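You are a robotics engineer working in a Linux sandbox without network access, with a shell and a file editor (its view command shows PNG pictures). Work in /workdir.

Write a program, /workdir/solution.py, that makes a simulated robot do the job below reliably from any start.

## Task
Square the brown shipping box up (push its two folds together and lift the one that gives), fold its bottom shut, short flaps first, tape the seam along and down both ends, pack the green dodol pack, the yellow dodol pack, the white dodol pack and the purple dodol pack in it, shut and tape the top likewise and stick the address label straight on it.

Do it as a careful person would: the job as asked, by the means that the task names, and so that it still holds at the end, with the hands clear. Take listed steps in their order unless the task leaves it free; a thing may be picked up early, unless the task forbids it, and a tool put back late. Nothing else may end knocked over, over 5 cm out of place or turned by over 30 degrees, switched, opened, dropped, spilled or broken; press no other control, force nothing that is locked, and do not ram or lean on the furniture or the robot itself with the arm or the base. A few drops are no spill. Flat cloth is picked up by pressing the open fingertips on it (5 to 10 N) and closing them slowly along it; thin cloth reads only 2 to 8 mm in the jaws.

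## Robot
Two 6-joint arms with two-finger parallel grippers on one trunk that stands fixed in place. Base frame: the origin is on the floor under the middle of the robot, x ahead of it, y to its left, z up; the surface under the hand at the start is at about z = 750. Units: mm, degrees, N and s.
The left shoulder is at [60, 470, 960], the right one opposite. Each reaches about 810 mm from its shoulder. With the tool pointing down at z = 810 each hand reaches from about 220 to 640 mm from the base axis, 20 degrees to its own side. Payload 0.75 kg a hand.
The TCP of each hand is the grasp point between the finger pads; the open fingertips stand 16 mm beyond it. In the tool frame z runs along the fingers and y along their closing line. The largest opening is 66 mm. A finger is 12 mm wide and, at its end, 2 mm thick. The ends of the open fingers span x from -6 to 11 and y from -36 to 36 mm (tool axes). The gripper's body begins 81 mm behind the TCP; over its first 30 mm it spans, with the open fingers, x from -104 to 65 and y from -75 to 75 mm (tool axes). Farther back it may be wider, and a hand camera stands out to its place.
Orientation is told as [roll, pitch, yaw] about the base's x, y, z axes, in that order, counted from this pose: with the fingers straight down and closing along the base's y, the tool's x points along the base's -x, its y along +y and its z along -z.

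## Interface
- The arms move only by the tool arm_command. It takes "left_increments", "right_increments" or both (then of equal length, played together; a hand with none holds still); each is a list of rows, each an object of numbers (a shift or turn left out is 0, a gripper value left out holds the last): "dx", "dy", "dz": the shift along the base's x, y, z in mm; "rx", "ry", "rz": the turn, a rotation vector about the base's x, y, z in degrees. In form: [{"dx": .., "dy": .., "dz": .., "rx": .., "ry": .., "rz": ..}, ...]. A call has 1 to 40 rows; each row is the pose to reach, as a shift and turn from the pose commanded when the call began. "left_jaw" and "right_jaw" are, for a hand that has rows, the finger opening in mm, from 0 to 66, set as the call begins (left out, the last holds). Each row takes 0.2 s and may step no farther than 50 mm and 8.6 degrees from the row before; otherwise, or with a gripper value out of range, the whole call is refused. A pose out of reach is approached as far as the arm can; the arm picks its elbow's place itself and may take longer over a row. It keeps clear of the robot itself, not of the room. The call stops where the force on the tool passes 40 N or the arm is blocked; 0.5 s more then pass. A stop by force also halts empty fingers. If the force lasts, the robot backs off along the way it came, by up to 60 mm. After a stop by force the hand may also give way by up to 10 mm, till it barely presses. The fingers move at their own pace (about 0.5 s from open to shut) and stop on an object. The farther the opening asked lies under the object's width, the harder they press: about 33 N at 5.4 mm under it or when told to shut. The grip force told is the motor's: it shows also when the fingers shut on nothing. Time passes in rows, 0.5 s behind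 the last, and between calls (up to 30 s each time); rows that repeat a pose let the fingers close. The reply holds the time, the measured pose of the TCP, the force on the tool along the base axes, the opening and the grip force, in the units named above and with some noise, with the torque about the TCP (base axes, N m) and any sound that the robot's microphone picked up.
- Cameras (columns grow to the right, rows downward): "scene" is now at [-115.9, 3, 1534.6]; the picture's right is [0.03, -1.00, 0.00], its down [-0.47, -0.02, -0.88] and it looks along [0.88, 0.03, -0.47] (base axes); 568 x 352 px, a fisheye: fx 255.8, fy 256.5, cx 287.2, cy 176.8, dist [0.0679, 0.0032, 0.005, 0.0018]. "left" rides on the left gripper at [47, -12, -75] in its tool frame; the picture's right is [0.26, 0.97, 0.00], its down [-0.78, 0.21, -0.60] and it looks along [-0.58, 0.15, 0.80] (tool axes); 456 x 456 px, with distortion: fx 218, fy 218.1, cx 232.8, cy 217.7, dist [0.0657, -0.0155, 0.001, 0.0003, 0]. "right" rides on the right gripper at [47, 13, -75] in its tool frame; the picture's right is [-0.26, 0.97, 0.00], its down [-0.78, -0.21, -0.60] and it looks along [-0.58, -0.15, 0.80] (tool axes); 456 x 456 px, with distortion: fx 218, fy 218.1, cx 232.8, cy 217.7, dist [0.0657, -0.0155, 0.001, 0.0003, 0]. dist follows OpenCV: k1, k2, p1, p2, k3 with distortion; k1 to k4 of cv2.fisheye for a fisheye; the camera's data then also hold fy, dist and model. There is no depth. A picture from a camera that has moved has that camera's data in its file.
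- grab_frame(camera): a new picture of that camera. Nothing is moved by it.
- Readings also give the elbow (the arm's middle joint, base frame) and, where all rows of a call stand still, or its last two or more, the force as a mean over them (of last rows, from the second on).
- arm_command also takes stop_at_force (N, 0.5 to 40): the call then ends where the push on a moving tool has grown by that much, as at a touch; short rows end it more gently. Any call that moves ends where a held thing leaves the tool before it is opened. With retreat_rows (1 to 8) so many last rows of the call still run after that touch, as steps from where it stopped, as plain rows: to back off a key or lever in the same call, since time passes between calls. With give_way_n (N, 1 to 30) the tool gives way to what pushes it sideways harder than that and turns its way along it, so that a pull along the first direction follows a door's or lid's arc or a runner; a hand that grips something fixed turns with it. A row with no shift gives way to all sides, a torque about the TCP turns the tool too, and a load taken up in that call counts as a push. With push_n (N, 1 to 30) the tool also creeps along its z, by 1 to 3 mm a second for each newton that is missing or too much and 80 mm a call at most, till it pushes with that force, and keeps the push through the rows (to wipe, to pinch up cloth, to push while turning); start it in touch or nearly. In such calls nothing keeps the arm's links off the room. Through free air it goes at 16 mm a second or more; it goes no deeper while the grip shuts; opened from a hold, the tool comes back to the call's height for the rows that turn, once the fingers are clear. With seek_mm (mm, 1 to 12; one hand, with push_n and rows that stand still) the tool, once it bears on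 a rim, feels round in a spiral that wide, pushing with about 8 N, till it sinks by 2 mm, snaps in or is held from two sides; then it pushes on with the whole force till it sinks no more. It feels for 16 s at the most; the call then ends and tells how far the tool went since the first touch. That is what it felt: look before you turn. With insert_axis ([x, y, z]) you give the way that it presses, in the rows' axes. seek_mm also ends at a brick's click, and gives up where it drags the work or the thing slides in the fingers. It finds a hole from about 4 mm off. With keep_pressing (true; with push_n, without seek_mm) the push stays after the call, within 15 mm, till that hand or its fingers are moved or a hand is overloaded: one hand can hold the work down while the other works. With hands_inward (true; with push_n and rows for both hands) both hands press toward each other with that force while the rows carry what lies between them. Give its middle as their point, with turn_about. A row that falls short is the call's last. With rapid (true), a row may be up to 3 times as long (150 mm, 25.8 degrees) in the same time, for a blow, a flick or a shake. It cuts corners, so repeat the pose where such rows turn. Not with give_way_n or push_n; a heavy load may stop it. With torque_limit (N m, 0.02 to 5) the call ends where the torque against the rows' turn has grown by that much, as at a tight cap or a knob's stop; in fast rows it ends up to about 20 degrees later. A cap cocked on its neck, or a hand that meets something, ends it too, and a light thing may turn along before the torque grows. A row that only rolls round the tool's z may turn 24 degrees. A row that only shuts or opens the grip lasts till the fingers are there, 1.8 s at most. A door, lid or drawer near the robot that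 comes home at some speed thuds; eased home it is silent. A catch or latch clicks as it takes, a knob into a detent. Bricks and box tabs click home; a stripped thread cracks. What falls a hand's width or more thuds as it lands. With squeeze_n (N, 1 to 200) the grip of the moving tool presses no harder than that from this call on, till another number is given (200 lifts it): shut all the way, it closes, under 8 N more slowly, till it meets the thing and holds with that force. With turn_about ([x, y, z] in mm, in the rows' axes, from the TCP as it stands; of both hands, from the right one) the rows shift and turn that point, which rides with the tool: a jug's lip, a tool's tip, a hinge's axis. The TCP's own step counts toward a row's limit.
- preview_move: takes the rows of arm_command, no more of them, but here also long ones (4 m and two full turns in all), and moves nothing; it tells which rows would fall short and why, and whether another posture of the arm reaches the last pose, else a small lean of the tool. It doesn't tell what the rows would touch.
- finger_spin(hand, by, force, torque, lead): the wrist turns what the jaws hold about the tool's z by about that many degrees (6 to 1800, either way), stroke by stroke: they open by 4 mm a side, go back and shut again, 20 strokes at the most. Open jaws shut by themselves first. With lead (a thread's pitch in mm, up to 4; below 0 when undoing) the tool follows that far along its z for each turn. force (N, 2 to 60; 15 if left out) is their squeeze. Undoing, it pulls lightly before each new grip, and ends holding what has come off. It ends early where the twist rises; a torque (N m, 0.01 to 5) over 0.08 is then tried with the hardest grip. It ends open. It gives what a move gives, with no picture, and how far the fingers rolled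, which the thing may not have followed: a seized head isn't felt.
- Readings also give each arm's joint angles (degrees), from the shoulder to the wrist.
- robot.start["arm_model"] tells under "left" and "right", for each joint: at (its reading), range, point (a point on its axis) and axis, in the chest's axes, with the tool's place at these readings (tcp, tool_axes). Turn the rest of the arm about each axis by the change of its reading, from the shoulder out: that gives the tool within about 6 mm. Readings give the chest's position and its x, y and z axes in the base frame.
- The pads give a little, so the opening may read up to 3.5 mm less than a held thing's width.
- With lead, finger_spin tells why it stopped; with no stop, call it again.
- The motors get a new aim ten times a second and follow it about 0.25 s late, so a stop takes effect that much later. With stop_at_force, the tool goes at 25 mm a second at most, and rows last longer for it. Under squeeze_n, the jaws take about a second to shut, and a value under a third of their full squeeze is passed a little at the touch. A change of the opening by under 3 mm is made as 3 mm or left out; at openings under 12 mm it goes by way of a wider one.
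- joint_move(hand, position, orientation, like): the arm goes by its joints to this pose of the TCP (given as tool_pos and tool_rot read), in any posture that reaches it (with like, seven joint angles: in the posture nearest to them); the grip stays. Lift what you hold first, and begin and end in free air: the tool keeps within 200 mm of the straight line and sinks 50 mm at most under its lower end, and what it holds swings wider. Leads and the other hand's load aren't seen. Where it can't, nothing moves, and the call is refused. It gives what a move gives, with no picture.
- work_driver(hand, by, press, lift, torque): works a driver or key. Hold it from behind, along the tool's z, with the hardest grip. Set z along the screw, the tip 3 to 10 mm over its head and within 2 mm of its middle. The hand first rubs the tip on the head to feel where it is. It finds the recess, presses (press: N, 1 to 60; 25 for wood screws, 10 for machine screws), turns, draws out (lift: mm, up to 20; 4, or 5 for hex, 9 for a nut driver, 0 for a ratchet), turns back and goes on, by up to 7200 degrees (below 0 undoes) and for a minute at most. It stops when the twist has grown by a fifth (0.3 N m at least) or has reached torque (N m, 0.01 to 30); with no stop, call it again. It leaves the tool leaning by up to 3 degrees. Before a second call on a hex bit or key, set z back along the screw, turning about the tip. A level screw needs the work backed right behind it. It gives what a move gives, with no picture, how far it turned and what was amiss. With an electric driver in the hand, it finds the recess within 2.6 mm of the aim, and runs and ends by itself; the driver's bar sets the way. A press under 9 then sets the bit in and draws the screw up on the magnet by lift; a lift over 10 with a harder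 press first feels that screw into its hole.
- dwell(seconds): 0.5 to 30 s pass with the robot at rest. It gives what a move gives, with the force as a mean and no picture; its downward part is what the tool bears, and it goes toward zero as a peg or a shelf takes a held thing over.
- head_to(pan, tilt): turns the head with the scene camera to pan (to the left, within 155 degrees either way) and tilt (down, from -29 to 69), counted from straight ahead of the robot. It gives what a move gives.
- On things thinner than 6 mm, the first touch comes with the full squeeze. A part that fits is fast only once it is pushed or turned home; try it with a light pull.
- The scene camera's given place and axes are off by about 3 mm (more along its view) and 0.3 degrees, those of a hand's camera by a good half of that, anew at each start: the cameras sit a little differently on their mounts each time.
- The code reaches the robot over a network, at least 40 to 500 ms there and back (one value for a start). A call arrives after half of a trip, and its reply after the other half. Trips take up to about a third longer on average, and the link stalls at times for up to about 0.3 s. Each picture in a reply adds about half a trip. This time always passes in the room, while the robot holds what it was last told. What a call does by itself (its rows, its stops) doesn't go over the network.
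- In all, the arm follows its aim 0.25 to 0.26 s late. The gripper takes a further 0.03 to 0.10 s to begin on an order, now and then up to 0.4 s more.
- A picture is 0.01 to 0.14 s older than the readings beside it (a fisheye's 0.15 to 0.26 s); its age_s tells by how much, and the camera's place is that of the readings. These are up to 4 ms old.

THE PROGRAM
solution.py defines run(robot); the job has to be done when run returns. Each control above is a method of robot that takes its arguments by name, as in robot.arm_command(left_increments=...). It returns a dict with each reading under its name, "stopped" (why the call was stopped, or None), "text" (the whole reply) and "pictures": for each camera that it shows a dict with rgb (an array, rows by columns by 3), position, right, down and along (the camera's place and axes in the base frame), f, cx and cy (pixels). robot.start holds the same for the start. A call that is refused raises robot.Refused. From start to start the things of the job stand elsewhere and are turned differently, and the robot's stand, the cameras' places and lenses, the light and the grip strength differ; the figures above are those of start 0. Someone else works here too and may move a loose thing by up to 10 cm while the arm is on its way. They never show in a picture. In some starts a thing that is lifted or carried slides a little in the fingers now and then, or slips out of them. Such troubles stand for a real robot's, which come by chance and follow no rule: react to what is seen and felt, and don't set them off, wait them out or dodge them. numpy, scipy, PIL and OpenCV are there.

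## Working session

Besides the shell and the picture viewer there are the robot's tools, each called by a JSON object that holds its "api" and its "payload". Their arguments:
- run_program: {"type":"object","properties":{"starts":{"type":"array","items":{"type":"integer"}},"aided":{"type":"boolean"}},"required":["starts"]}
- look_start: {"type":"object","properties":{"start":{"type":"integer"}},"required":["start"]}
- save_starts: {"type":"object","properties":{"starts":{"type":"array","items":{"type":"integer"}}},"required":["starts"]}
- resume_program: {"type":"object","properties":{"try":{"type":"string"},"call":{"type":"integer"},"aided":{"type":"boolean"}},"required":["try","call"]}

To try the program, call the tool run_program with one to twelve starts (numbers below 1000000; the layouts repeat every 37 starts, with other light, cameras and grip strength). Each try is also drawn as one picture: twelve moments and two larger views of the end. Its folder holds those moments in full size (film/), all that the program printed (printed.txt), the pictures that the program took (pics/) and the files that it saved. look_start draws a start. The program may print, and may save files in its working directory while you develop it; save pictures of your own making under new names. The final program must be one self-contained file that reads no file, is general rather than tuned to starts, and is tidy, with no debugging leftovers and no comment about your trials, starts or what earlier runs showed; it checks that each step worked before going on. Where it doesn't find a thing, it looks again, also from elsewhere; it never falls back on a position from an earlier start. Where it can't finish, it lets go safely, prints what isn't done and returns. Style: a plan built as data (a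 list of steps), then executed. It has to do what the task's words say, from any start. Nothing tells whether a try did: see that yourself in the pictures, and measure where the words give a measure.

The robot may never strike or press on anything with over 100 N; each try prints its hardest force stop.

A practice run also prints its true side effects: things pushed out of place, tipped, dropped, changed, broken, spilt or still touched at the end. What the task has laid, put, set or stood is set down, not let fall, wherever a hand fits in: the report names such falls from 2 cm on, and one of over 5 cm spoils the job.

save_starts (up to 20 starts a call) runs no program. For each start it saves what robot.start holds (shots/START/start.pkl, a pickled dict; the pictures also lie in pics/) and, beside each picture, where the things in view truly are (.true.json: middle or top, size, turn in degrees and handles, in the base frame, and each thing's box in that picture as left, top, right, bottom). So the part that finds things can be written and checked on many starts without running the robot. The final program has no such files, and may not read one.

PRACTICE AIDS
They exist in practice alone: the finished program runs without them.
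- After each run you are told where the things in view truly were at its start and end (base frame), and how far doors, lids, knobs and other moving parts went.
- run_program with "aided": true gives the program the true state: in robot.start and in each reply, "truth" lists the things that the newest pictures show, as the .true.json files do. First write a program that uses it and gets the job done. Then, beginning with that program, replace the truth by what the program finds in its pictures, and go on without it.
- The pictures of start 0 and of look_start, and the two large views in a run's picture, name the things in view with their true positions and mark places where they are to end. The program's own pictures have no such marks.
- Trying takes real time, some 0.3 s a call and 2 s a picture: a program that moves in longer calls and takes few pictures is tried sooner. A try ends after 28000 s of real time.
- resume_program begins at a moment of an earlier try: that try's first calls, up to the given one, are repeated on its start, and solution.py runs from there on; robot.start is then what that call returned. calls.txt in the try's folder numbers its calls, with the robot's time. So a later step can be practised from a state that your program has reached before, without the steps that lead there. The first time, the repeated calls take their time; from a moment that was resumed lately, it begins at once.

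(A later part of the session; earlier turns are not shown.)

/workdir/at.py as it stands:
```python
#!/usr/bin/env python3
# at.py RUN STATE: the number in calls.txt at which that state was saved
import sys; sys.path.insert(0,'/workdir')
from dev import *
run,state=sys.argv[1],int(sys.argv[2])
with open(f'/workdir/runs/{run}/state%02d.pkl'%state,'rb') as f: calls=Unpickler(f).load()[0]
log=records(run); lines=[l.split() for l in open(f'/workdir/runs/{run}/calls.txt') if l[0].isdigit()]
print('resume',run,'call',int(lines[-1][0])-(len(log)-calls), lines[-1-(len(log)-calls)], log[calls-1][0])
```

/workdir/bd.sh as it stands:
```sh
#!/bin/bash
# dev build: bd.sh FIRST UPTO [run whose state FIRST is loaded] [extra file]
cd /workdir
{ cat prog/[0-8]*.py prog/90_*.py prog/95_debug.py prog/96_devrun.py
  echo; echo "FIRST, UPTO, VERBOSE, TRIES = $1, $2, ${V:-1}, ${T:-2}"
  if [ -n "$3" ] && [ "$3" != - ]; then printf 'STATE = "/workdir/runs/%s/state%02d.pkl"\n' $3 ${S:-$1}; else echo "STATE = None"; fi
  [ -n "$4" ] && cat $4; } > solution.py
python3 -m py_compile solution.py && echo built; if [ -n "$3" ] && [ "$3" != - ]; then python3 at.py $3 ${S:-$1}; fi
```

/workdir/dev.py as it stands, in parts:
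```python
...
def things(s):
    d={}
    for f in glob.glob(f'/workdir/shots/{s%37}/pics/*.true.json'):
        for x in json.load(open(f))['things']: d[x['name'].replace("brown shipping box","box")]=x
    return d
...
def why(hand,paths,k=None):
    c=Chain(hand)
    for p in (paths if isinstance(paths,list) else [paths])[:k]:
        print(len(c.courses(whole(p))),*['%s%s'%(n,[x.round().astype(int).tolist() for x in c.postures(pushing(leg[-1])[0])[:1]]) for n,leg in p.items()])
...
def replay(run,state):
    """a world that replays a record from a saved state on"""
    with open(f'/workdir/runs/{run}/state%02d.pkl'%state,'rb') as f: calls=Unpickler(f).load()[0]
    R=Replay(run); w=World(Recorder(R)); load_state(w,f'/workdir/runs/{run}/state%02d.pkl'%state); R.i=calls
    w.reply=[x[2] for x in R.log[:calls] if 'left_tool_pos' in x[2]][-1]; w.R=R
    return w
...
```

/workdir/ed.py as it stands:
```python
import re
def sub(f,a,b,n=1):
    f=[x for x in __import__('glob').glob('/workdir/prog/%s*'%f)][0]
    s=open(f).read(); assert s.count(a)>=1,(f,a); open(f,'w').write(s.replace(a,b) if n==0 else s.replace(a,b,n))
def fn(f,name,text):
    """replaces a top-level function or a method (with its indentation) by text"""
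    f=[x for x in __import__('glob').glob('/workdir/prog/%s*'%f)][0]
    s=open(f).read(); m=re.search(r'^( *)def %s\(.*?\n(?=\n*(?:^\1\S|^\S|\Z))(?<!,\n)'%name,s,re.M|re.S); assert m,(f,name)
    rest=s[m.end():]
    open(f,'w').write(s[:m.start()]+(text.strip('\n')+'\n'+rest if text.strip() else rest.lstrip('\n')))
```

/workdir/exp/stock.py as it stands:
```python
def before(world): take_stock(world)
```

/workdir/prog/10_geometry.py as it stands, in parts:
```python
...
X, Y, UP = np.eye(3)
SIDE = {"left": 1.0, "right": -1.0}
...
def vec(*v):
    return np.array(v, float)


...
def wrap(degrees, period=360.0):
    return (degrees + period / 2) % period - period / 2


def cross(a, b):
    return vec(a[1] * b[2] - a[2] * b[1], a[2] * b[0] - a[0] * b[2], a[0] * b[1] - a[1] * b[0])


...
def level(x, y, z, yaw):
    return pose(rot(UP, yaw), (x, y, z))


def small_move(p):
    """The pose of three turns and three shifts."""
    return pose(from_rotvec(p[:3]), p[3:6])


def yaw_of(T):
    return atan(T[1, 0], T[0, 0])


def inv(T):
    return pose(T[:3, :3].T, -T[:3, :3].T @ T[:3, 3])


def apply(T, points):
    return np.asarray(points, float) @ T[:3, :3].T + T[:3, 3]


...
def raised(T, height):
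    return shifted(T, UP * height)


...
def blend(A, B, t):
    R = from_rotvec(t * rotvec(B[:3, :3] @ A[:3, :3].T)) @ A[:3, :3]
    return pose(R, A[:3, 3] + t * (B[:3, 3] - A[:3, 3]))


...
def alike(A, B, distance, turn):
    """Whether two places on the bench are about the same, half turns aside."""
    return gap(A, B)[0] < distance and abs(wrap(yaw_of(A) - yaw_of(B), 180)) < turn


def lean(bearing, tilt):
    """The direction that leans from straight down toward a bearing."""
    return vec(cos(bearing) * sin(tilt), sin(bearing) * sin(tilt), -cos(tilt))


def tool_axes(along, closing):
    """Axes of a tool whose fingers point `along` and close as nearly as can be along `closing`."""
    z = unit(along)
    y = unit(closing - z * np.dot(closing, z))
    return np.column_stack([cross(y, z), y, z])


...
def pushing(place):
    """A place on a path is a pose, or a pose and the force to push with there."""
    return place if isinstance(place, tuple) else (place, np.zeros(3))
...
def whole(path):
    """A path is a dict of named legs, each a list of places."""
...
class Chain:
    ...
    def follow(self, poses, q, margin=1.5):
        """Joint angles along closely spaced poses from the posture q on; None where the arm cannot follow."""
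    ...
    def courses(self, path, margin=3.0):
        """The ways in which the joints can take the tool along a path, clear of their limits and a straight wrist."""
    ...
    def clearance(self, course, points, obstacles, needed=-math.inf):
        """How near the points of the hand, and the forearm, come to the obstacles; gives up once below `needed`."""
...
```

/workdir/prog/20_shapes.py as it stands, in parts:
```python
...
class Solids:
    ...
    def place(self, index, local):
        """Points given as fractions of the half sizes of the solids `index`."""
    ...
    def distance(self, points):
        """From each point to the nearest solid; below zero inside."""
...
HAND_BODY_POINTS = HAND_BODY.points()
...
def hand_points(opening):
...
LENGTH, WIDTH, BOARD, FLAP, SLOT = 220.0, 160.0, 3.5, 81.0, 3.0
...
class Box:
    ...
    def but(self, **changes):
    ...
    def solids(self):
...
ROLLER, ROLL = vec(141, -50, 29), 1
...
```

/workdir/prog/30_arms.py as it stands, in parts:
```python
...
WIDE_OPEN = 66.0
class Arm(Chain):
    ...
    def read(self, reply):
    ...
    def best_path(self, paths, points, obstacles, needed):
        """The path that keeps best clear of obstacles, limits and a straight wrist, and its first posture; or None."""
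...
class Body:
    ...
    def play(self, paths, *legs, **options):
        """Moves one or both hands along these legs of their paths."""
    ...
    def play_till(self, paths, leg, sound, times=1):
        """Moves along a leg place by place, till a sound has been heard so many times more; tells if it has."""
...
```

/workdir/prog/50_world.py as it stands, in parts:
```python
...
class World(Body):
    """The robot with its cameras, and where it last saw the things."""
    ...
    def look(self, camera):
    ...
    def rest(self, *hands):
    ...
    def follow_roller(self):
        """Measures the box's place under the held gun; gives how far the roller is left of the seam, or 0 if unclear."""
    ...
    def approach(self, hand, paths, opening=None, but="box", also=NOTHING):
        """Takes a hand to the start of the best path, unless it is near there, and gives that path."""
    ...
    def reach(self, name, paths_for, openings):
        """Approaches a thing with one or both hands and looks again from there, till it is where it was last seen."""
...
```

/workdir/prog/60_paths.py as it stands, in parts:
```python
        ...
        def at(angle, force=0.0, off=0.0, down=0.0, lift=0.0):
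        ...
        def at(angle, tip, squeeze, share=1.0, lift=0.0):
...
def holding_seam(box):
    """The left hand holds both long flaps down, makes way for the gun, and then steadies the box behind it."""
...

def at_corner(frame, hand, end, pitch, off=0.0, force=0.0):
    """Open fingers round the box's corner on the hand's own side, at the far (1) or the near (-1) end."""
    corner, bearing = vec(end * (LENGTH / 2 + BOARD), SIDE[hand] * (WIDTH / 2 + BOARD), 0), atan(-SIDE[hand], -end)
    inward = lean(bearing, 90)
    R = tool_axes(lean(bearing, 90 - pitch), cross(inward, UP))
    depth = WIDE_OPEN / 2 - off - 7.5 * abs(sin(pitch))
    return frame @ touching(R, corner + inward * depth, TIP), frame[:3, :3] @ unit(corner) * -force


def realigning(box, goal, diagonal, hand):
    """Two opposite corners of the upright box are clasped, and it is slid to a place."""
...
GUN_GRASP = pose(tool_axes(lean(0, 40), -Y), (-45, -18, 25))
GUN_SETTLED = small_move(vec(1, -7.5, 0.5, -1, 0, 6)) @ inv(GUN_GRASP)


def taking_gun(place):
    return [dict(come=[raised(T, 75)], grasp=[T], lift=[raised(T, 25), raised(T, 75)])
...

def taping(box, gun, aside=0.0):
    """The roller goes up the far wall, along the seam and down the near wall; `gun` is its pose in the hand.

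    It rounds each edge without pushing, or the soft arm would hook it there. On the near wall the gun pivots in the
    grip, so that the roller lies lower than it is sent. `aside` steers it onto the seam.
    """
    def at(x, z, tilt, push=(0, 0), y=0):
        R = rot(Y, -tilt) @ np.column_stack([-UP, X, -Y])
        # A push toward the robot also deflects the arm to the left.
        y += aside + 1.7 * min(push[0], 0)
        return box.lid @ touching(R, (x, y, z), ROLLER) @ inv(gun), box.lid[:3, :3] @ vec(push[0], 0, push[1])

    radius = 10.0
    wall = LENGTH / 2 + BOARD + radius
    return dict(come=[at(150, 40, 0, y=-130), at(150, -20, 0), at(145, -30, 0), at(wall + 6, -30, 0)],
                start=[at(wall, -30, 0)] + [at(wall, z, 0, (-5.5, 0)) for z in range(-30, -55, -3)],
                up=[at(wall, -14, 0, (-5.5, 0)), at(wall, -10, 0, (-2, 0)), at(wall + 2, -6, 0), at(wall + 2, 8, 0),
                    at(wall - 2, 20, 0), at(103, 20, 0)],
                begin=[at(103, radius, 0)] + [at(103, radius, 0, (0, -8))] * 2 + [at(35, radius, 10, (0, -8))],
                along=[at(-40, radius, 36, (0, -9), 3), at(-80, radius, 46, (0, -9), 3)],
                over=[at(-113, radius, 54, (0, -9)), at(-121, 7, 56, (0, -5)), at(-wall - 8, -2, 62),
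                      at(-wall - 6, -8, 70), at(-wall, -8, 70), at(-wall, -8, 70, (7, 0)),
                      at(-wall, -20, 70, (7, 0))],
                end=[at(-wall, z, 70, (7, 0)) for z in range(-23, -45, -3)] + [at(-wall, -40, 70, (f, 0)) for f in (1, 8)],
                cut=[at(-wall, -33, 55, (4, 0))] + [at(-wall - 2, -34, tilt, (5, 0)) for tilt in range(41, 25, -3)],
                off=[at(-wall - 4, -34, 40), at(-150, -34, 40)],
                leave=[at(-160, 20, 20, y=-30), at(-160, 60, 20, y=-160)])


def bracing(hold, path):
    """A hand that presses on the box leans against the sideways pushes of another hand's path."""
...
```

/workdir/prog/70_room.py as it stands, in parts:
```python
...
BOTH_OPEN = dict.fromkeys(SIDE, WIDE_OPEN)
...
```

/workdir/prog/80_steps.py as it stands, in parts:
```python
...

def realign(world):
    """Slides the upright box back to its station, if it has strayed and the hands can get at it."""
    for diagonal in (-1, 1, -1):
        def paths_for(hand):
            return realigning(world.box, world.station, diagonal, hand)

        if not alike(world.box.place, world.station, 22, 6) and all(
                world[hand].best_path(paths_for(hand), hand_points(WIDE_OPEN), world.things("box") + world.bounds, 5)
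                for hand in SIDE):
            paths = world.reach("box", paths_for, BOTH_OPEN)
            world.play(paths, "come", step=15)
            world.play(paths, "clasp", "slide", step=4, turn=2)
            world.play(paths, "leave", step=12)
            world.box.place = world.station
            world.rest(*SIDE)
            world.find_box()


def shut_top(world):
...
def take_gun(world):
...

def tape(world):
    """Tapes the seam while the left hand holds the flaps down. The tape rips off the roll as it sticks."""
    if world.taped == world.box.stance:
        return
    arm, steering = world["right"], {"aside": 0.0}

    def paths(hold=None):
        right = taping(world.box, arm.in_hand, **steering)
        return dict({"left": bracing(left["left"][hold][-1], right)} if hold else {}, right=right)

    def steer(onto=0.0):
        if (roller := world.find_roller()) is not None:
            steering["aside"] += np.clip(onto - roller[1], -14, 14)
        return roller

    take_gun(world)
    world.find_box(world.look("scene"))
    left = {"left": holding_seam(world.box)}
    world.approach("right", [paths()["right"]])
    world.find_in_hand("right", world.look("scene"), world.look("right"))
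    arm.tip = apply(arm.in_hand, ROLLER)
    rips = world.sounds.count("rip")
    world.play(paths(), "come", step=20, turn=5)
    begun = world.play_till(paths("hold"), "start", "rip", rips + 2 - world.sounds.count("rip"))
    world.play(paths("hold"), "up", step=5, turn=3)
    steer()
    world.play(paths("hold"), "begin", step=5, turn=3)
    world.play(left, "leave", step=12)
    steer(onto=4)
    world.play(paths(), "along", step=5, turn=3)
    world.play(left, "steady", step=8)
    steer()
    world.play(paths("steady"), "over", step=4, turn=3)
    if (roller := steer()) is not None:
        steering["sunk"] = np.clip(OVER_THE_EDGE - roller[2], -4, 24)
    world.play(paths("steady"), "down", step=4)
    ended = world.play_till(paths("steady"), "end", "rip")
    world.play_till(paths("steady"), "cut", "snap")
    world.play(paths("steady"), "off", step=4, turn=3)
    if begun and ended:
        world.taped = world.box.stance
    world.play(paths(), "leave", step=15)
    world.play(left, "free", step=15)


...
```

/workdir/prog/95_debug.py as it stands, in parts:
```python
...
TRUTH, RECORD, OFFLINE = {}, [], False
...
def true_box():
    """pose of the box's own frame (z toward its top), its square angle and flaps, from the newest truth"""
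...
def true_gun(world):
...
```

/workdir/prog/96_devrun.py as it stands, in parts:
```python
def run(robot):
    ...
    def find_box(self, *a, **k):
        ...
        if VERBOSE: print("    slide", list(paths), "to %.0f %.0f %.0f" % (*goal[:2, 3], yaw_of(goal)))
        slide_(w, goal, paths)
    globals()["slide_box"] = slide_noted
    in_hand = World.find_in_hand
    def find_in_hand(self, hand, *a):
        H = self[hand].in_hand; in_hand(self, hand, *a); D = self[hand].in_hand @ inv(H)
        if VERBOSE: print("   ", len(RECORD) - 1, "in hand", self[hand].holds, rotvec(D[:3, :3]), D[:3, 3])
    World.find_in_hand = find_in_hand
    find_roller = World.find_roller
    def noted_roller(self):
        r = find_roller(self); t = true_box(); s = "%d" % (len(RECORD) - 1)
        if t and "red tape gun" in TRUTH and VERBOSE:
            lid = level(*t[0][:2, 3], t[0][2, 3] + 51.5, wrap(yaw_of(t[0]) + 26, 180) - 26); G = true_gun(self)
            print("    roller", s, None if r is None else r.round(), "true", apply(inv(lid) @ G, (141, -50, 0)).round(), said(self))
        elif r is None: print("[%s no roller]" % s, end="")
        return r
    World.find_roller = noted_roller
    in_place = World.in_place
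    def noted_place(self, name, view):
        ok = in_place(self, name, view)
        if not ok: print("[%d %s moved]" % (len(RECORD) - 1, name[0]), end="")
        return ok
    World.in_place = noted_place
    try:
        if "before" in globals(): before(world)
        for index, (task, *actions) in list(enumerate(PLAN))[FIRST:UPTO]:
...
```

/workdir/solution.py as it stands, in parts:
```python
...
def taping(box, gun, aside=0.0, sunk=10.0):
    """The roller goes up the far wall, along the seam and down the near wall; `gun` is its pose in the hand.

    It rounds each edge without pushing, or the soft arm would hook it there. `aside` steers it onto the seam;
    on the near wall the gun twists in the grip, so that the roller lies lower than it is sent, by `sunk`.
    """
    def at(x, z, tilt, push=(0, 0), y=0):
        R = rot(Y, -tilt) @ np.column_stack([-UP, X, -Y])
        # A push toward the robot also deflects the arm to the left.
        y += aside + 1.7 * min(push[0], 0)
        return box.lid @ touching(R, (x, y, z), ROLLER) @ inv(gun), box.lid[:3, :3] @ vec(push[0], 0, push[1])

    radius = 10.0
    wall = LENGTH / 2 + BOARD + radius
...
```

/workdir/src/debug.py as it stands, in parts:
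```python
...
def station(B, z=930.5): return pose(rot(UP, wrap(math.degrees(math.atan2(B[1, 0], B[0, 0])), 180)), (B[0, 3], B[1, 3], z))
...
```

```bash
cd /workdir && python3 - <<'E'
from ed import *
sub('60','''def taping(box, gun, aside=0.0):''','''def taping(box, gun, aside=0.0, sunk=0.0):''')
sub('60','''    It rounds each edge without pushing, or the soft arm would hook it there. On the near wall the gun pivots in the
    grip, so that the roller lies lower than it is sent. `aside` steers it onto the seam.
''','''    It rounds each edge without pushing, or the soft arm would hook it there. `aside` steers it onto the seam;
    on the near wall the gun gives way in the grip, so that the roller lies lower than it is sent, by `sunk`.
''')
sub('60','''                      at(-wall, -20, 70, (7, 0))],
                end=[at(-wall, z, 70, (7, 0)) for z in range(-23, -45, -3)] + [at(-wall, -40, 70, (f, 0)) for f in (1, 8)],
''','''                      at(-wall, -15, 70, (7, 0))],
                down=[at(-wall, leg[0], 70, (7, 0))],
                end=[at(-wall, z, 70, (7, 0)) for z in leg[1:]] + [at(-wall, leg[-2], 70, (f, 0)) for f in (1, 8)],
''')
sub('60','''    wall = LENGTH / 2 + BOARD + radius
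''','''    wall = LENGTH / 2 + BOARD + radius
    leg = [min(sunk - depth, -15) for depth in range(31, 56, 3)]
''')
fn('80','tape','''
def tape(world):
    """Tapes the seam while the left hand holds the flaps down. The tape rips off the roll as it sticks."""
    if world.taped == world.box.stance:
        return
    arm, steering = world["right"], {}

    def paths(hold=None):
        right = taping(world.box, arm.in_hand, **steering)
        return dict({"left": bracing(left["left"][hold][-1], right)} if hold else {}, right=right)

    take_gun(world)
    world.find_box(world.look("scene"))
    left = {"left": holding_seam(world.box)}
    world.approach("right", [paths()["right"]])
    world.find_in_hand("right", world.look("scene"), world.look("right"))
    arm.tip = apply(arm.in_hand, ROLLER)
    rips = world.sounds.count("rip")
    world.play(paths(), "come", step=20, turn=5)
    begun = world.play_till(paths("hold"), "start", "rip", rips + 2 - world.sounds.count("rip"))
    world.play(paths("hold"), "up", "begin", step=5, turn=3)
    world.play(left, "leave", step=12)
    if abs(astray := world.follow_roller()) > 7:
        steering["aside"] = np.clip(-astray, -14, 14)
    world.play(paths(), "along", step=5, turn=3)
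    world.play(left, "steady", step=8)
    world.follow_roller()
    world.play(paths("steady"), "over", step=4, turn=3)
    steering["sunk"] = np.clip(ROLLER_PER_PRYING * (arm.opening - GUN_HANDLE), 0, 25)
    world.play(paths("steady"), "down", step=4)
    ended = world.play_till(paths("steady"), "end", "rip")
    world.play_till(paths("steady"), "cut", "snap")
    world.play(paths("steady"), "off", step=4, turn=3)
    if begun and ended:
        world.taped = world.box.stance
    world.play(paths(), "leave", step=15)
    world.play(left, "free", step=15)
''')
sub('60','''GUN_SETTLED = small_move(vec(1, -7.5, 0.5, -1, 0, 6)) @ inv(GUN_GRASP)
''','''GUN_SETTLED = small_move(vec(1, -7.5, 0.5, -1, 0, 6)) @ inv(GUN_GRASP)
# A push on the roller pries the fingers apart: their opening with no load, and the roller's way for each mm more.
GUN_HANDLE, ROLLER_PER_PRYING = 20.7, 6.3
''')
s=open('prog/96_devrun.py').read()
a=s.index('    find_roller = World.find_roller'); b=s.index('    in_place = World.in_place')
s=s[:a]+'''    follow = World.follow_roller
    def noted_roller(self):
        B = self.box.place; r = follow(self); t = true_box()
        if t and "red tape gun" in TRUTH:
            lid = level(*t[0][:2, 3], t[0][2, 3] + 51.5, wrap(yaw_of(t[0]) + 26, 180) - 26); G = true_gun(self)
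            print("[y%.0f T%.0f b%.0f,%.0f]" % (r, apply(inv(lid) @ G, (141, -50, 0))[1], *apply(inv(lid), self.box.lid[:3, 3])[:2]), end="")
        return r
    World.follow_roller = noted_roller
'''+s[b:]
open('prog/96_devrun.py','w').write(s)
E
V=1 T=3 ./bd.sh 13 16 091_start24
```

```text
built
resume 091_start24 call 372 ['372', '1149.3', 's', 'grab_frame'] grab_frame
```

{"api": "resume_program", "payload": {"try": "091_start24", "call": 372, "aided": true}}

```text
start 24: the program ran to its end; ended at 1559 s after 123 calls; force stops 0; side effects: none; picture: runs/093_start24/film.png
truly, at the start (base frame, mm): green dodol pack middle [362.0, 138.0, 768.0], turned -24.0 degrees; brown shipping box inside top [491.0, -153.0, 833.0], turned -118.0 degrees; yellow dodol pack middle [360.0, 10.0, 768.0], turned 2.0 degrees; white dodol pack middle [501.0, 146.0, 768.0], turned 48.0 degrees; purple dodol pack middle [501.0, 27.0, 768.0], turned -145.0 degrees; address label middle [662.0, 115.0, 825.0], turned -83.0 degrees; brown shipping box back bottom flap middle [374.0, -272.0, 761.0], turned to 0.0 degrees (shut 90.0, open 0.0); brown shipping box front bottom flap middle [450.0, -131.0, 752.0], turned to 0.0 degrees (shut 90.0, open 0.0); brown shipping box left bottom flap middle [468.0, -106.0, 758.0], turned to 0.0 degrees (shut 90.0, open 0.0); brown shipping box back wall middle [452.0, -314.0, 761.0], turned to 178.0 degrees (shut 90.0, open 0.0); label feeder middle [700.0, 120.0, 787.0], turned -83.0 degrees; brown shipping box left wall middle [543.0, -147.0, 758.0], turned to 2.0 degrees (shut 90.0, open 0.0); brown shipping box back top flap middle [531.0, -356.0, 761.0], turned to 0.0 degrees (shut 90.0, open 0.0); brown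 shipping box left top flap middle [617.0, -187.0, 758.0], turned to 0.0 degrees (shut 90.0, open 0.0); brown shipping box front top flap middle [607.0, -216.0, 752.0], turned to 0.0 degrees (shut 90.0, open 0.0)
truly, at the end (base frame, mm): address label middle [408.0, -5.0, 850.0], turned -117.0 degrees; red tape gun middle [518.0, -570.0, 779.0], turned 29.0 degrees
truly, parts that move: brown shipping box back bottom flap turns from 90 (shut) to 0 (open) degrees: 0 at the start, -4.9 to 90.3 on the way, 90 at the end; brown shipping box front bottom flap turns from 90 (shut) to 0 (open) degrees: 0 at the start, -2.4 to 90.3 on the way, 90 at the end; brown shipping box left bottom flap turns from 90 (shut) to 0 (open) degrees: 0 at the start, 0 to 146.1 on the way, 89.7 at the end; brown shipping box back wall turns from 90 (shut) to 0 (open) degrees: 178 at the start, 45 to 178 on the way, 91.9 at the end; brown shipping box left wall turns from 90 (shut) to 0 (open) degrees: 2 at the start, 2 to 135 on the way, 88.1 at the end; brown shipping box back top flap turns from 90 (shut) to 0 (open) degrees: 0 at the start, -34.6 to 90.3 on the way, 90.2 at the end; brown shipping box left top flap turns from 90 (shut) to 0 (open) degrees: 0 at the start, 0 to 99.8 on the way, 90 at the end; brown shipping box front top flap turns from 90 (shut) to 0 (open) degrees: 0 at the start, -31.5 to 90.6 on the way, 90.3 at the end
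    6 box u 391 -40 -25 sq 90 [-18   0 -16   1] TRUE sq 88 [-18   0 -16   0] err 2.5 0.5 -0.0 yaw 0.7 tilt 0
    15 box u 388 -39 -25 sq 90 [-19  90 -16  90] TRUE sq 88 [-18 100 -16 100] err -0.3 0.2 0.0 yaw 0.7 tilt 0
    22 box u 390 -37 -24 sq 90 [-20  90  90  90] TRUE sq 88 [-18  90  90  90] err 0.8 3.0 -0.0 yaw 2.0 tilt 0
    36 box u 389 -38 -26 sq 90 [90 90 90 90] TRUE sq 88 [90 90 90 90] err -0.5 1.6 -0.0 yaw 0.5 tilt 0
    39 in hand gun [ 1.1 -8.8 -1.6] [0.7 1.2 2.6]
[y4 T-1 b-1,1][y-8 T0 b0,1]    78 box u 391 -40 -26 sq 90 [79 90 90 90]
13 shut and tape the top call 81 t 1419 rrrrrrrrrrrrrrrrS
    82 box u 392 -40 -26 sq 90 [90 90 90 90]
    92 box u 394 -40 -26 sq 90 [90 90 90 90] TRUE sq 88 [90 90 90 90] err -0.3 1.5 -0.0 yaw 0.1 tilt 0
    95 in hand label [-0.9  1.4  2.1] [-1.4  0.8 -2.6]
    96 box u 393 -40 -26 sq 90 [90 90 90 90] TRUE sq 88 [90 90 90 90] err -1.1 1.2 -0.0 yaw -0.0 tilt 0
14 lay the label on the lid call 105 t 1480 
    109 box u 392 -39 -26 sq 90 [90 90 90 90]
    114 box u 392 -40 -25 sq 90 [90 90 90 90] TRUE sq 88 [90 90 90 90] err -0.2 0.1 -0.0 yaw 0.8 tilt 0
    120 box u 392 -39 -25 sq 90 [90 90 90 90]
15 press the label down call 123 t 1558
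```

```bash
cd /workdir && python3 roller.py 093_start24; python3 roller.py 092_start21
```

```text
pass 0 grip 25 40:(128,-2,-25 j21.8)r (128,-1,-25 j21.8) (126,-4,-29 j23.0) (126,-4,-29 j23.0) (125,-3,-32 j23.0) 45:(124,-3,-33 j23.0) (124,-3,-36 j23.0) (126,-3,-39 j23.0) (126,-3,-41 j23.0) (126,-3,-44 j23.0)r 50:(60,0,11 j21.8)rrr (31,-0,11 j21.8)rr (30,-1,11 j21.8) (-57,-1,11 j21.8)rrrr (-78,0,11 j21.8)rr 57:(-79,0,11 j21.8) (-126,-2,-29 j23.0)rr (-126,-3,-31 j23.0) (-126,-2,-37 j23.0) (-126,-2,-42 j23.0)r 64:(-126,-3,-46 j22.6) (-128,-3,-43 j22.6)S (-172,-3,-43 j22.6) (-174,-164,57 j21.8) (-174,-165,56 j21.8)
pass 0 grip 32 38:(127,-1,-31 j21.8) (127,2,-31 j21.8) (127,1,-31 j22.4)r (127,-0,-32 j22.4) (127,0,-34 j22.5) 43:(127,-0,-38 j22.5) (127,0,-38 j22.5) (127,-0,-41 j22.5) (128,-0,-42 j22.5)r (104,1,17 j21.8)r 50:(38,2,12 j21.8)rrrr (36,-1,11 j21.8)r (-57,-7,11 j21.8)rrrrr (-79,-6,11 j21.8)r (-80,-8,12 j21.8) 59:(-125,-0,-20 j22.1)rr (-126,0,-26 j22.1) (-125,1,-34 j22.1) (-124,1,-35 j22.1) (-125,1,-39 j22.1) 66:(-125,2,-41 j22.1)r (-126,-2,-39 j22.1) (-125,-2,-37 j22.1) (-128,-1,-37 j22.1)S (-174,3,-36 j22.1) 71:(-187,-156,58 j22.1) (-188,-158,56 j22.1)
```

View /workdir/runs/093_start24/film.png

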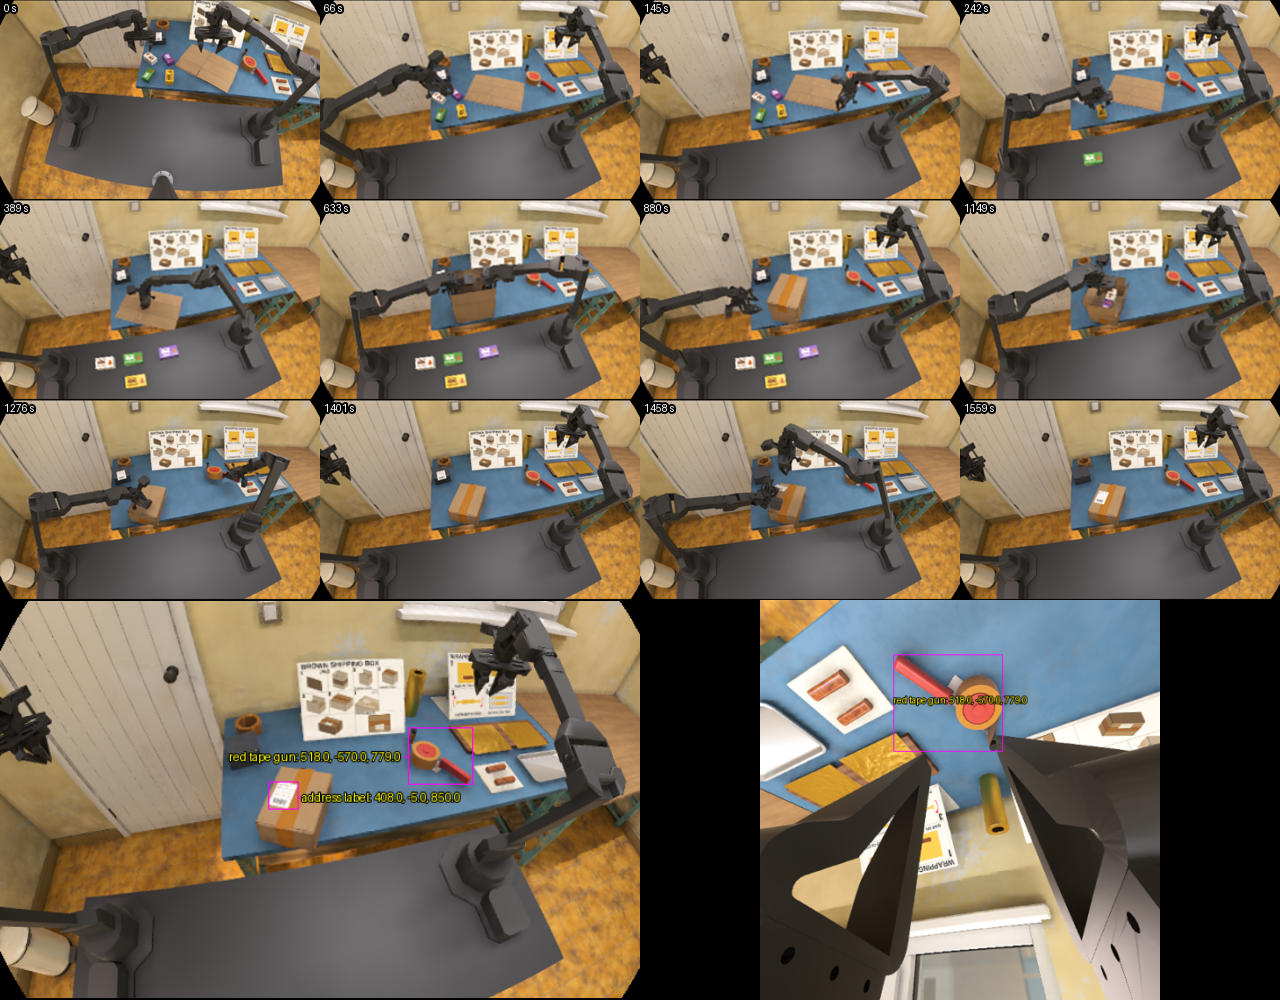

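```bash
cd /workdir && python3 - <<'E'
from ed import *
sub('60','''                start=[at(wall, -30, 0)] + [at(wall, z, 0, (-5.5, 0)) for z in range(-30, -55, -3)],
''','''                touch=[at(wall, -30, 0), at(wall, -30, 0, (-5.5, 0)), at(wall, -33, 0, (-5.5, 0))],
                start=[at(wall, z, 0, (-5.5, 0)) for z in range(-36, -58, -3)],
''')
sub('80','''    begun = world.play_till(paths("hold"), "start", "rip", rips + 2 - world.sounds.count("rip"))
''','''    world.play(paths("hold"), "touch", step=4)
    begun = world.play_till(paths("hold"), "start", "rip", 1 if world.sounds.count("rip") > rips else 2)
''')
E
S=93 V=1 T=3 ./bd.sh 13 16 091_start24 exp/stock.py
```

```text
built
resume 091_start24 call 579 ['579', '1849.7', 's', 'joint_move'] joint_move
```

{"api": "resume_program", "payload": {"try": "091_start24", "call": 579, "aided": true}}

```text
start 24: the program ran to its end; ended at 2174 s after 99 calls; force stops 0; side effects: order back top is still touched; order front top is still touched; picture: runs/094_start24/film.png
truly, at the start (base frame, mm): green dodol pack middle [362.0, 138.0, 768.0], turned -24.0 degrees; brown shipping box inside top [491.0, -153.0, 833.0], turned -118.0 degrees; yellow dodol pack middle [360.0, 10.0, 768.0], turned 2.0 degrees; white dodol pack middle [501.0, 146.0, 768.0], turned 48.0 degrees; purple dodol pack middle [501.0, 27.0, 768.0], turned -145.0 degrees; address label middle [662.0, 115.0, 825.0], turned -83.0 degrees; brown shipping box back bottom flap middle [374.0, -272.0, 761.0], turned to 0.0 degrees (shut 90.0, open 0.0); brown shipping box front bottom flap middle [450.0, -131.0, 752.0], turned to 0.0 degrees (shut 90.0, open 0.0); brown shipping box left bottom flap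 middle [468.0, -106.0, 758.0], turned to 0.0 degrees (shut 90.0, open 0.0); brown shipping box back wall middle [452.0, -314.0, 761.0], turned to 178.0 degrees (shut 90.0, open 0.0); label feeder middle [700.0, 120.0, 787.0], turned -83.0 degrees; brown shipping box left wall middle [543.0, -147.0, 758.0], turned to 2.0 degrees (shut 90.0, open 0.0); brown shipping box back top flap middle [531.0, -356.0, 761.0], turned to 0.0 degrees (shut 90.0, open 0.0); brown shipping box left top flap middle [617.0, -187.0, 758.0], turned to 0.0 degrees (shut 90.0, open 0.0); brown shipping box front top flap middle [607.0, -216.0, 752.0], turned to 0.0 degrees (shut 90.0, open 0.0)
truly, at the end (base frame, mm): brown shipping box middle [415.0, 61.0, 800.0], turned -11.0 degrees; address label middle [662.0, 115.0, 825.0], turned -83.0 degrees; brown shipping box front top flap middle [407.0, 21.0, 849.0], turned to 88.7 degrees (shut 90.0, open 0.0); brown shipping box left top flap middle [333.0, -5.0, 844.0], turned to 89.7 degrees (shut 90.0, open 0.0); brown shipping box back top flap middle [398.0, -61.0, 849.0], turned to 89.1 degrees (shut 90.0, open 0.0); red tape gun middle [506.0, -592.0, 779.0], turned 28.0 degrees; brown shipping box left wall middle [292.0, 1.0, 800.0], turned to 87.8 degrees (shut 90.0, open 0.0); brown shipping box back wall middle [390.0, -101.0, 800.0], turned to 92.2 degrees (shut 90.0, open 0.0); dodol bar middle [438.0, -822.0, 769.0], turned -87.0 degrees; small plastic board middle [405.0, -822.0, 754.0], turned -90.0 degrees; dodol bar middle [372.0, -822.0, 769.0], turned -90.0 degrees; gold foil sheet middle [610.0, -880.0, 770.0], its own corners [[525.0, -775.0, 769.0], [525.0, -985.0, 769.0], [695.0, -985.0, 770.0], [695.0, -775.0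, 770.0]], 100% lying open; label feeder middle [700.0, 120.0, 787.0], turned -83.0 degrees; gold foil roll middle [850.0, -618.0, 855.0], turned 90.0 degrees; wooden wrapping board middle [630.0, -1003.0, 760.0], turned -90.0 degrees; shipping box leaflet middle [825.0, -333.0, 883.0], turned -94.0 degrees
truly, parts that move: brown shipping box back bottom flap turns from 90 (shut) to 0 (open) degrees: 0 at the start, 0 to 90.2 on the way, 90 at the end; brown shipping box front bottom flap turns from 90 (shut) to 0 (open) degrees: 0 at the start, 0 to 90.2 on the way, 90 at the end; brown shipping box left bottom flap turns from 90 (shut) to 0 (open) degrees: 0 at the start, 0 to 89.9 on the way, 89.7 at the end; brown shipping box back wall turns from 90 (shut) to 0 (open) degrees: 178 at the start, 91.8 to 178 on the way, 92.2 at the end; brown shipping box left wall turns from 90 (shut) to 0 (open) degrees: 2 at the start, 2 to 88.2 on the way, 87.8 at the end; brown shipping box back top flap turns from 90 (shut) to 0 (open) degrees: 0 at the start, -17.7 to 90.3 on the way, 89.1 at the end; brown shipping box left top flap turns from 90 (shut) to 0 (open) degrees: 0 at the start, 0 to 99.9 on the way, 89.7 at the end; brown shipping box front top flap turns from 90 (shut) to 0 (open) degrees: 0 at the start, -15.8 to 90.3 on the way, 88.7 at the end
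    10 box u 402 -18 -10 sq 90 [50 90 55 90]
    16 box u 406 -20 -10 sq 90 [53 90 55 90] TRUE sq 88 [53 89 53 89] err 4.2 0.2 0.0 yaw 0.3 tilt 0
    30 box u 403 -17 -10 sq 90 [90 90 90 90] TRUE sq 88 [90 90 90 90] err 0.5 1.7 0.0 yaw 0.5 tilt 0
FAILED 13@30 the right hand has no room or no reach at the box tape approach 
    box u 403 -17 -10 sq 90 [90 90 90 90] TRUE sq 88 [90 90 90 90] err 0.5 1.7 0.0 yaw 0.5 tilt 0
    43 box u 402 -18 -10 sq 90 [50 90 55 90]
    49 box u 406 -20 -10 sq 90 [53 90 55 90] TRUE sq 88 [53 89 53 89] err 4.0 0.1 0.0 yaw 0.4 tilt 0
    63 box u 403 -18 -10 sq 90 [90 90 90 90] TRUE sq 88 [90 90 90 90] err 0.4 2.0 0.0 yaw 0.5 tilt 0
FAILED 13@63 the right hand has no room or no reach at the box tape approach 
    box u 403 -18 -10 sq 90 [90 90 90 90] TRUE sq 88 [90 90 90 90] err 0.4 2.0 0.0 yaw 0.5 tilt 0
    76 box u 402 -19 -10 sq 90 [50 90 54 90]
    82 box u 407 -20 -10 sq 90 [54 90 55 90] TRUE sq 88 [53 89 53 89] err 4.3 0.4 -0.0 yaw 0.4 tilt 0
FAILED 13@96 a move was stopped: row 10 (right hand): the held thing left the tool tape take_gun 
    box u 407 -20 -10 sq 90 [90 90 90 90] TRUE sq 88 [89 90 89 90] err 4.2 0.9 0.0 yaw 0.6 tilt 0
```

```bash
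cd /workdir
cat > t4.py <<'E'
from dev import *
w=replay('094_start24',93)
w.box=w.box.but(place=level(402,-18,750,-10),flaps=(50,90,55,90))
print(w.station[:3,3],yaw_of(w.station))
for d in (-1,1):
    for h in SIDE:
        ps=realigning(w.box,w.station,d,h); a=w[h]
        print(d,h,[len(a.courses(whole(p))) for p in ps],[[round(a.clearance(c,hand_points(66),w.things('box')+w.bounds)) for c in a.courses(whole(p))] for p in ps])
        why(h,ps,2)
E
python3 t4.py
```

```text
[385. -40. 750.] -25.999999999999996
-1 left [0, 0, 0, 0] [[], [], [], []]
0 come[[59, 20, 128, -168, 13, -9]] clasp[[59, 21, 125, -167, 12, -10]] slide[[50, 23, 122, 119, 16, 45]] leave[[47, 8, 130, 90, 16, 73]]
0 come[[58, 19, 121, -23, 5, -154]] clasp[[58, 21, 119, -18, 6, -159]] slide[[52, 22, 116, 52, 14, 113]] leave[[49, 8, 123, 38, 20, 126]]
-1 right [2, 2, 2, 2] [[58, 58], [58, 58], [58, 58], [48, 48]]
2 come[[24, 58, 51, 44, 84, 69]] clasp[[26, 58, 52, 45, 83, 70]] slide[[23, 39, 90, 54, 61, 63]] leave[[18, 32, 88, 49, 70, 66]]
2 come[[27, 55, 53, 35, 80, 74]] clasp[[28, 55, 53, 35, 79, 74]] slide[[26, 37, 88, 42, 58, 73]] leave[[21, 30, 87, 39, 67, 75]]
1 left [0, 0, 0, 0] [[], [], [], []]
0 come[] clasp[] slide[] leave[]
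0 come[] clasp[] slide[] leave[]
1 right [2, 2, 2, 2] [[-23, -23], [1, 1], [7, 7], [-48, -48]]
2 come[[72, 21, 126, -102, 26, -49]] clasp[[71, 22, 124, -101, 25, -51]] slide[[80, 26, 116, -75, 40, -57]] leave[[86, 14, 119, -64, 47, -66]]
2 come[[69, 19, 121, -64, 21, -89]] clasp[[68, 21, 118, -61, 21, -93]] slide[[76, 24, 112, -55, 36, -79]] leave[[82, 13, 115, -47, 45, -85]]
```

```bash
cd /workdir && cat > t4.py <<'E'
from dev import *
w=replay('094_start24',93)
def realigning(box, goal, diagonal, hand, pitch):
        def at(place, off=0.0, force=0.0, lift=0.0):
            return at_corner(raised(place @ box.frame, 18 + lift), hand, diagonal * SIDE[hand], pitch, off, force)
        return dict(come=[at(box.place, 45, lift=60), at(box.place, 45), at(box.place, 12)],
                    clasp=[at(box.place), at(box.place, force=8)],
                    slide=[at(blend(box.place, goal, t), force=8) for t in (0.25, 0.5, 0.75, 1)],
                    leave=[at(goal), at(goal, 45), at(goal, 45, lift=60)])
P=(10,20,30,40,50,60,70,80)
print(P)
for x,y,yaw in ((402,-18,-10),(385,-40,-10),(400,-60,-10),(385,-40,-42),(410,-20,-40),(360,-60,-40),(415,-40,-26),(385,-10,-26),(385,-70,-26),(360,-40,-26)):
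    w.box=w.box.but(place=level(x,y,750,yaw),flaps=(-20,0,-20,0))
    out=[]
    for h in SIDE:
        a=w[h]; row=[]
        for p in P:
            path=realigning(w.box,w.station,-1,h,p); cs=a.courses(whole(path))
            own=w.box.solids()[4:].distance(apply(pushing(path['clasp'][0])[0],hand_points(66))).min()
            row.append('%d/%d'%(a.clearance(cs[0],hand_points(66),w.things('box')+w.bounds),own) if cs else '-')
        out.append(' '.join(row))
    print((x,y,yaw),' | '.join(out))
E
python3 t4.py
```

```text
(10, 20, 30, 40, 50, 60, 70, 80)
(402, -18, -10) - - - - - - - - | - - - 58/0 58/0 58/-1 58/-1 58/-1
(385, -40, -10) - - - - - - - - | - 12/13 35/1 58/0 58/0 58/-1 58/-1 58/-1
(400, -60, -10) - - - - - - - - | - - 35/1 58/0 58/0 58/-1 58/-1 58/-1
(385, -40, -42) -9/15 12/13 28/1 37/0 47/0 58/-1 58/-1 58/-1 | -9/15 12/13 35/1 58/0 58/0 58/-1 58/-1 58/-1
(410, -20, -40) -9/15 12/13 28/1 37/0 47/0 58/-1 58/-1 58/-1 | -9/15 12/13 35/1 58/0 58/0 58/-1 58/-1 58/-1
(360, -60, -40) -9/15 12/13 28/1 37/0 47/0 58/-1 58/-1 58/-1 | -9/15 12/13 35/1 58/0 58/0 58/-1 58/-1 58/-1
(415, -40, -26) -9/15 12/13 28/1 37/0 47/0 58/-1 58/-1 58/-1 | -9/15 12/13 35/1 58/0 58/0 58/-1 58/-1 58/-1
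(385, -10, -26) -9/15 12/13 28/1 37/0 47/0 58/-1 58/-1 58/-1 | -9/15 12/13 35/1 58/0 58/0 58/-1 58/-1 58/-1
(385, -70, -26) -9/15 12/13 28/1 37/0 47/0 58/-1 58/-1 58/-1 | -9/15 12/13 35/1 58/0 58/0 58/-1 58/-1 58/-1
(360, -40, -26) -9/15 -1/13 7/1 18/0 33/0 41/-1 48/-1 53/-1 | -9/15 12/13 35/1 58/0 58/0 58/-1 58/-1 58/-1
```

```bash
cd /workdir && python3 - <<'E'
from ed import *
sub('60','def at_corner(frame, hand, end, pitch, off=0.0, force=0.0):','def at_corner(frame, hand, end, pitch, off=0.0, force=0.0, side=1):')
sub('60','R = tool_axes(lean(bearing, 90 - pitch), cross(inward, UP))','R = tool_axes(lean(bearing, 90 - pitch), side * cross(inward, UP))')
fn('60','realigning','''
def realigning(box, goal, hand):
    """Two opposite corners of the upright box are clasped, and it is slid to a place."""
    def path(pitch, side):
        def at(place, off=0.0, force=0.0, lift=0.0):
            return at_corner(raised(place @ box.frame, 18 + lift), hand, -SIDE[hand], pitch, off, force, side)

        return dict(come=[at(box.place, 45, lift=60), at(box.place, 45), at(box.place, 12)],
                    clasp=[at(box.place), at(box.place, force=8)],
                    slide=[at(blend(box.place, goal, t), force=8) for t in (0.25, 0.5, 0.75, 1)],
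                    leave=[at(goal), at(goal, 45), at(goal, 45, lift=60)])

    return [path(pitch, side) for side in (1, -1) for pitch in (45, 55, 35, 65)]
''')
E
cat > t4.py <<'E'
from dev import *
w=replay('094_start24',93)
def realigning(box, goal, diagonal, hand, pitch,side):
        def at(place, off=0.0, force=0.0, lift=0.0):
            return at_corner(raised(place @ box.frame, 18 + lift), hand, diagonal * SIDE[hand], pitch, off, force,side)
        return dict(come=[at(box.place, 45, lift=60), at(box.place, 45), at(box.place, 12)],
                    clasp=[at(box.place), at(box.place, force=8)],
                    slide=[at(blend(box.place, goal, t), force=8) for t in (0.25, 0.5, 0.75, 1)],
                    leave=[at(goal), at(goal, 45), at(goal, 45, lift=60)])
P=(20,30,40,50,60,70,80)
print(P)
for x,y,yaw in ((402,-18,-10),(385,-40,-10),(400,-60,-10),(385,-40,-16),(400,-30,0),(385,-40,-42)):
    w.box=w.box.but(place=level(x,y,750,yaw),flaps=(-20,0,-20,0))
    out=[]
    for h,side in (('left',1),('left',-1),('right',1)):
        a=w[h]; row=[]
        for p in P:
            path=realigning(w.box,w.station,-1,h,p,side); cs=a.courses(whole(path))
            own=w.box.solids()[4:].distance(apply(pushing(path['clasp'][0])[0],HAND_BODY_POINTS)).min()
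            row.append('%d/%d'%(a.clearance(cs[0],hand_points(66),w.things('box')+w.bounds),own) if cs else '-')
        out.append(' '.join(row))
    print((x,y,yaw),' | '.join(out))
E
python3 t4.py
```

```text
(20, 30, 40, 50, 60, 70, 80)
(402, -18, -10) - - - - - - - | 5/20 14/9 17/2 - 40/-1 53/0 58/-1 | - - 58/0 58/0 58/-1 58/-1 58/-1
(385, -40, -10) - - - - - - - | -1/20 -2/9 4/2 - 29/-1 38/0 44/-1 | 12/16 35/1 58/0 58/0 58/-1 58/-1 58/-1
(400, -60, -10) - - - - - - - | 4/20 12/9 16/2 - 39/-1 51/0 57/-1 | - 35/1 58/0 58/0 58/-1 58/-1 58/-1
(385, -40, -16) - - - - - - - | 5/20 18/9 22/2 - 42/-1 50/0 55/-1 | 12/16 35/1 58/0 58/0 58/-1 58/-1 58/-1
(400, -30, 0) - - - - - - - | -17/20 -12/9 -2/2 - 26/-1 36/0 43/-1 | - - - - - - 58/-1
(385, -40, -42) 12/16 28/1 37/0 47/0 58/-1 58/-1 58/-1 | 29/20 40/9 50/2 58/2 58/-1 58/0 58/-1 | 12/16 35/1 58/0 58/0 58/-1 58/-1 58/-1
```

```bash
cd /workdir && python3 - <<'E'
from ed import *
sub('60','raised(place @ box.frame, 18 + lift)','raised(place @ box.frame, 8 + lift)')
sub('60','for side in (1, -1) for pitch in (45, 55, 35, 65)]','for side in (1, -1) for pitch in (42, 60, 33, 70)]')
fn('80','realign','''
def realign(world):
    """Slides the upright box back to its station, if it has strayed and the hands can get at it."""
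    def paths_for(hand):
        return realigning(world.box, world.station, hand)

    for _ in range(2):
        if not alike(world.box.place, world.station, 22, 6) and all(
                world[hand].best_path(paths_for(hand), hand_points(WIDE_OPEN), world.things("box") + world.bounds, 5)
                for hand in SIDE):
            paths = world.reach("box", paths_for, BOTH_OPEN)
            world.play(paths, "come", step=15)
            world.play(paths, "clasp", "slide", step=4, turn=2)
            world.play(paths, "leave", step=12)
            world.box.place = world.station
            world.rest(*SIDE)
            world.find_box()
''')
E
S=93 V=1 T=4 ./bd.sh 13 16 094_start24 exp/stock.py
```

```text
built
resume 094_start24 call 675 ['675', '2172.4', 's', 'joint_move'] joint_move
```

{"api": "resume_program", "payload": {"try": "094_start24", "call": 675, "aided": true}}

```text
start 24: the program ran to its end; ended at 2610 s after 131 calls; force stops 0; side effects: none; picture: runs/095_start24/film.png
truly, at the start (base frame, mm): green dodol pack middle [362.0, 138.0, 768.0], turned -24.0 degrees; brown shipping box inside top [491.0, -153.0, 833.0], turned -118.0 degrees; yellow dodol pack middle [360.0, 10.0, 768.0], turned 2.0 degrees; white dodol pack middle [501.0, 146.0, 768.0], turned 48.0 degrees; purple dodol pack middle [501.0, 27.0, 768.0], turned -145.0 degrees; address label middle [662.0, 115.0, 825.0], turned -83.0 degrees; brown shipping box back bottom flap middle [374.0, -272.0, 761.0], turned to 0.0 degrees (shut 90.0, open 0.0); brown shipping box front bottom flap middle [450.0, -131.0, 752.0], turned to 0.0 degrees (shut 90.0, open 0.0); brown shipping box left bottom flap middle [468.0, -106.0, 758.0], turned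 to 0.0 degrees (shut 90.0, open 0.0); brown shipping box back wall middle [452.0, -314.0, 761.0], turned to 178.0 degrees (shut 90.0, open 0.0); label feeder middle [700.0, 120.0, 787.0], turned -83.0 degrees; brown shipping box left wall middle [543.0, -147.0, 758.0], turned to 2.0 degrees (shut 90.0, open 0.0); brown shipping box back top flap middle [531.0, -356.0, 761.0], turned to 0.0 degrees (shut 90.0, open 0.0); brown shipping box left top flap middle [617.0, -187.0, 758.0], turned to 0.0 degrees (shut 90.0, open 0.0); brown shipping box front top flap middle [607.0, -216.0, 752.0], turned to 0.0 degrees (shut 90.0, open 0.0)
truly, at the end (base frame, mm): brown shipping box middle [426.0, 32.0, 800.0], turned -26.0 degrees; address label middle [405.0, -12.0, 850.0], turned -116.0 degrees; red tape gun middle [518.0, -570.0, 779.0], turned 28.0 degrees
truly, parts that move: brown shipping box back bottom flap turns from 90 (shut) to 0 (open) degrees: 0 at the start, 0 to 0 on the way, 0 at the end; brown shipping box front bottom flap turns from 90 (shut) to 0 (open) degrees: 0 at the start, 0 to 90 on the way, 90 at the end; brown shipping box left bottom flap turns from 90 (shut) to 0 (open) degrees: 0 at the start, 0 to 89.7 on the way, 89.7 at the end; brown shipping box back wall turns from 90 (shut) to 0 (open) degrees: 178 at the start, 92 to 178 on the way, 92.1 at the end; brown shipping box left wall turns from 90 (shut) to 0 (open) degrees: 2 at the start, 2 to 88 on the way, 87.9 at the end; brown shipping box back top flap turns from 90 (shut) to 0 (open) degrees: 0 at the start, 0 to 90.3 on the way, 90.2 at the end; brown shipping box left top flap turns from 90 (shut) to 0 (open) degrees: 0 at the start, 0 to 90 on the way, 90 at the end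; brown shipping box front top flap turns from 90 (shut) to 0 (open) degrees: 0 at the start, 0 to 90.3 on the way, 90.3 at the end
    10 box u 402 -19 -10 sq 90 [50 90 55 90]
    16 box u 404 -19 -10 sq 90 [54 90 55 90] TRUE sq 88 [53 89 53 89] err 1.4 0.6 0.0 yaw 0.4 tilt 0
    22 box u 381 -37 -25 sq 90 [49 90 53 90]
    27 box u 381 -37 -25 sq 90 [49 90 54 90] TRUE sq 88 [53 89 53 89] err -1.7 0.5 -0.0 yaw 0.3 tilt 0
    41 box u 383 -38 -25 sq 90 [90 90 90 90] TRUE sq 88 [90 90 90 90] err 0.0 1.0 -0.0 yaw 0.3 tilt 0
    44 in hand gun [ 0.3 -2.1  1.2] [-0.4 -1.9  2. ]
[y-5 T2 b-1,0][y-6 T1 b-0,1]    82 box u 392 -42 -26 sq 90 [80 90 90 90]
13 shut and tape the top call 85 t 2467 rrrrrrrrrrrrrrrrrS
    86 box u 392 -43 -26 sq 90 [90 90 90 90]
    98 box u 395 -43 -25 sq 90 [90 90 90 90] TRUE sq 88 [90 90 90 90] err 1.2 1.3 0.0 yaw 0.7 tilt 0
    101 in hand label [1.5 0.1 1.3] [ 2.2 -0.6 -2.5]
    102 box u 393 -43 -26 sq 90 [90 90 90 90] TRUE sq 88 [90 90 90 90] err -1.3 1.0 0.0 yaw 0.2 tilt 0
14 lay the label on the lid call 111 t 2530 
    117 box u 392 -42 -26 sq 90 [90 90 90 90]
    122 box u 392 -43 -26 sq 90 [90 90 90 90] TRUE sq 88 [90 90 90 90] err -1.3 -0.2 0.0 yaw 0.2 tilt 0
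    128 box u 392 -42 -26 sq 90 [90 90 90 90]
15 press the label down call 131 t 2610
```

```bash
cd /workdir
S=86 V=1 T=4 ./bd.sh 6 7 091_start21 exp/stock.py
```

```text
built
resume 091_start21 call 503 ['503', '1721.5', 's', 'grab_frame'] grab_frame
```

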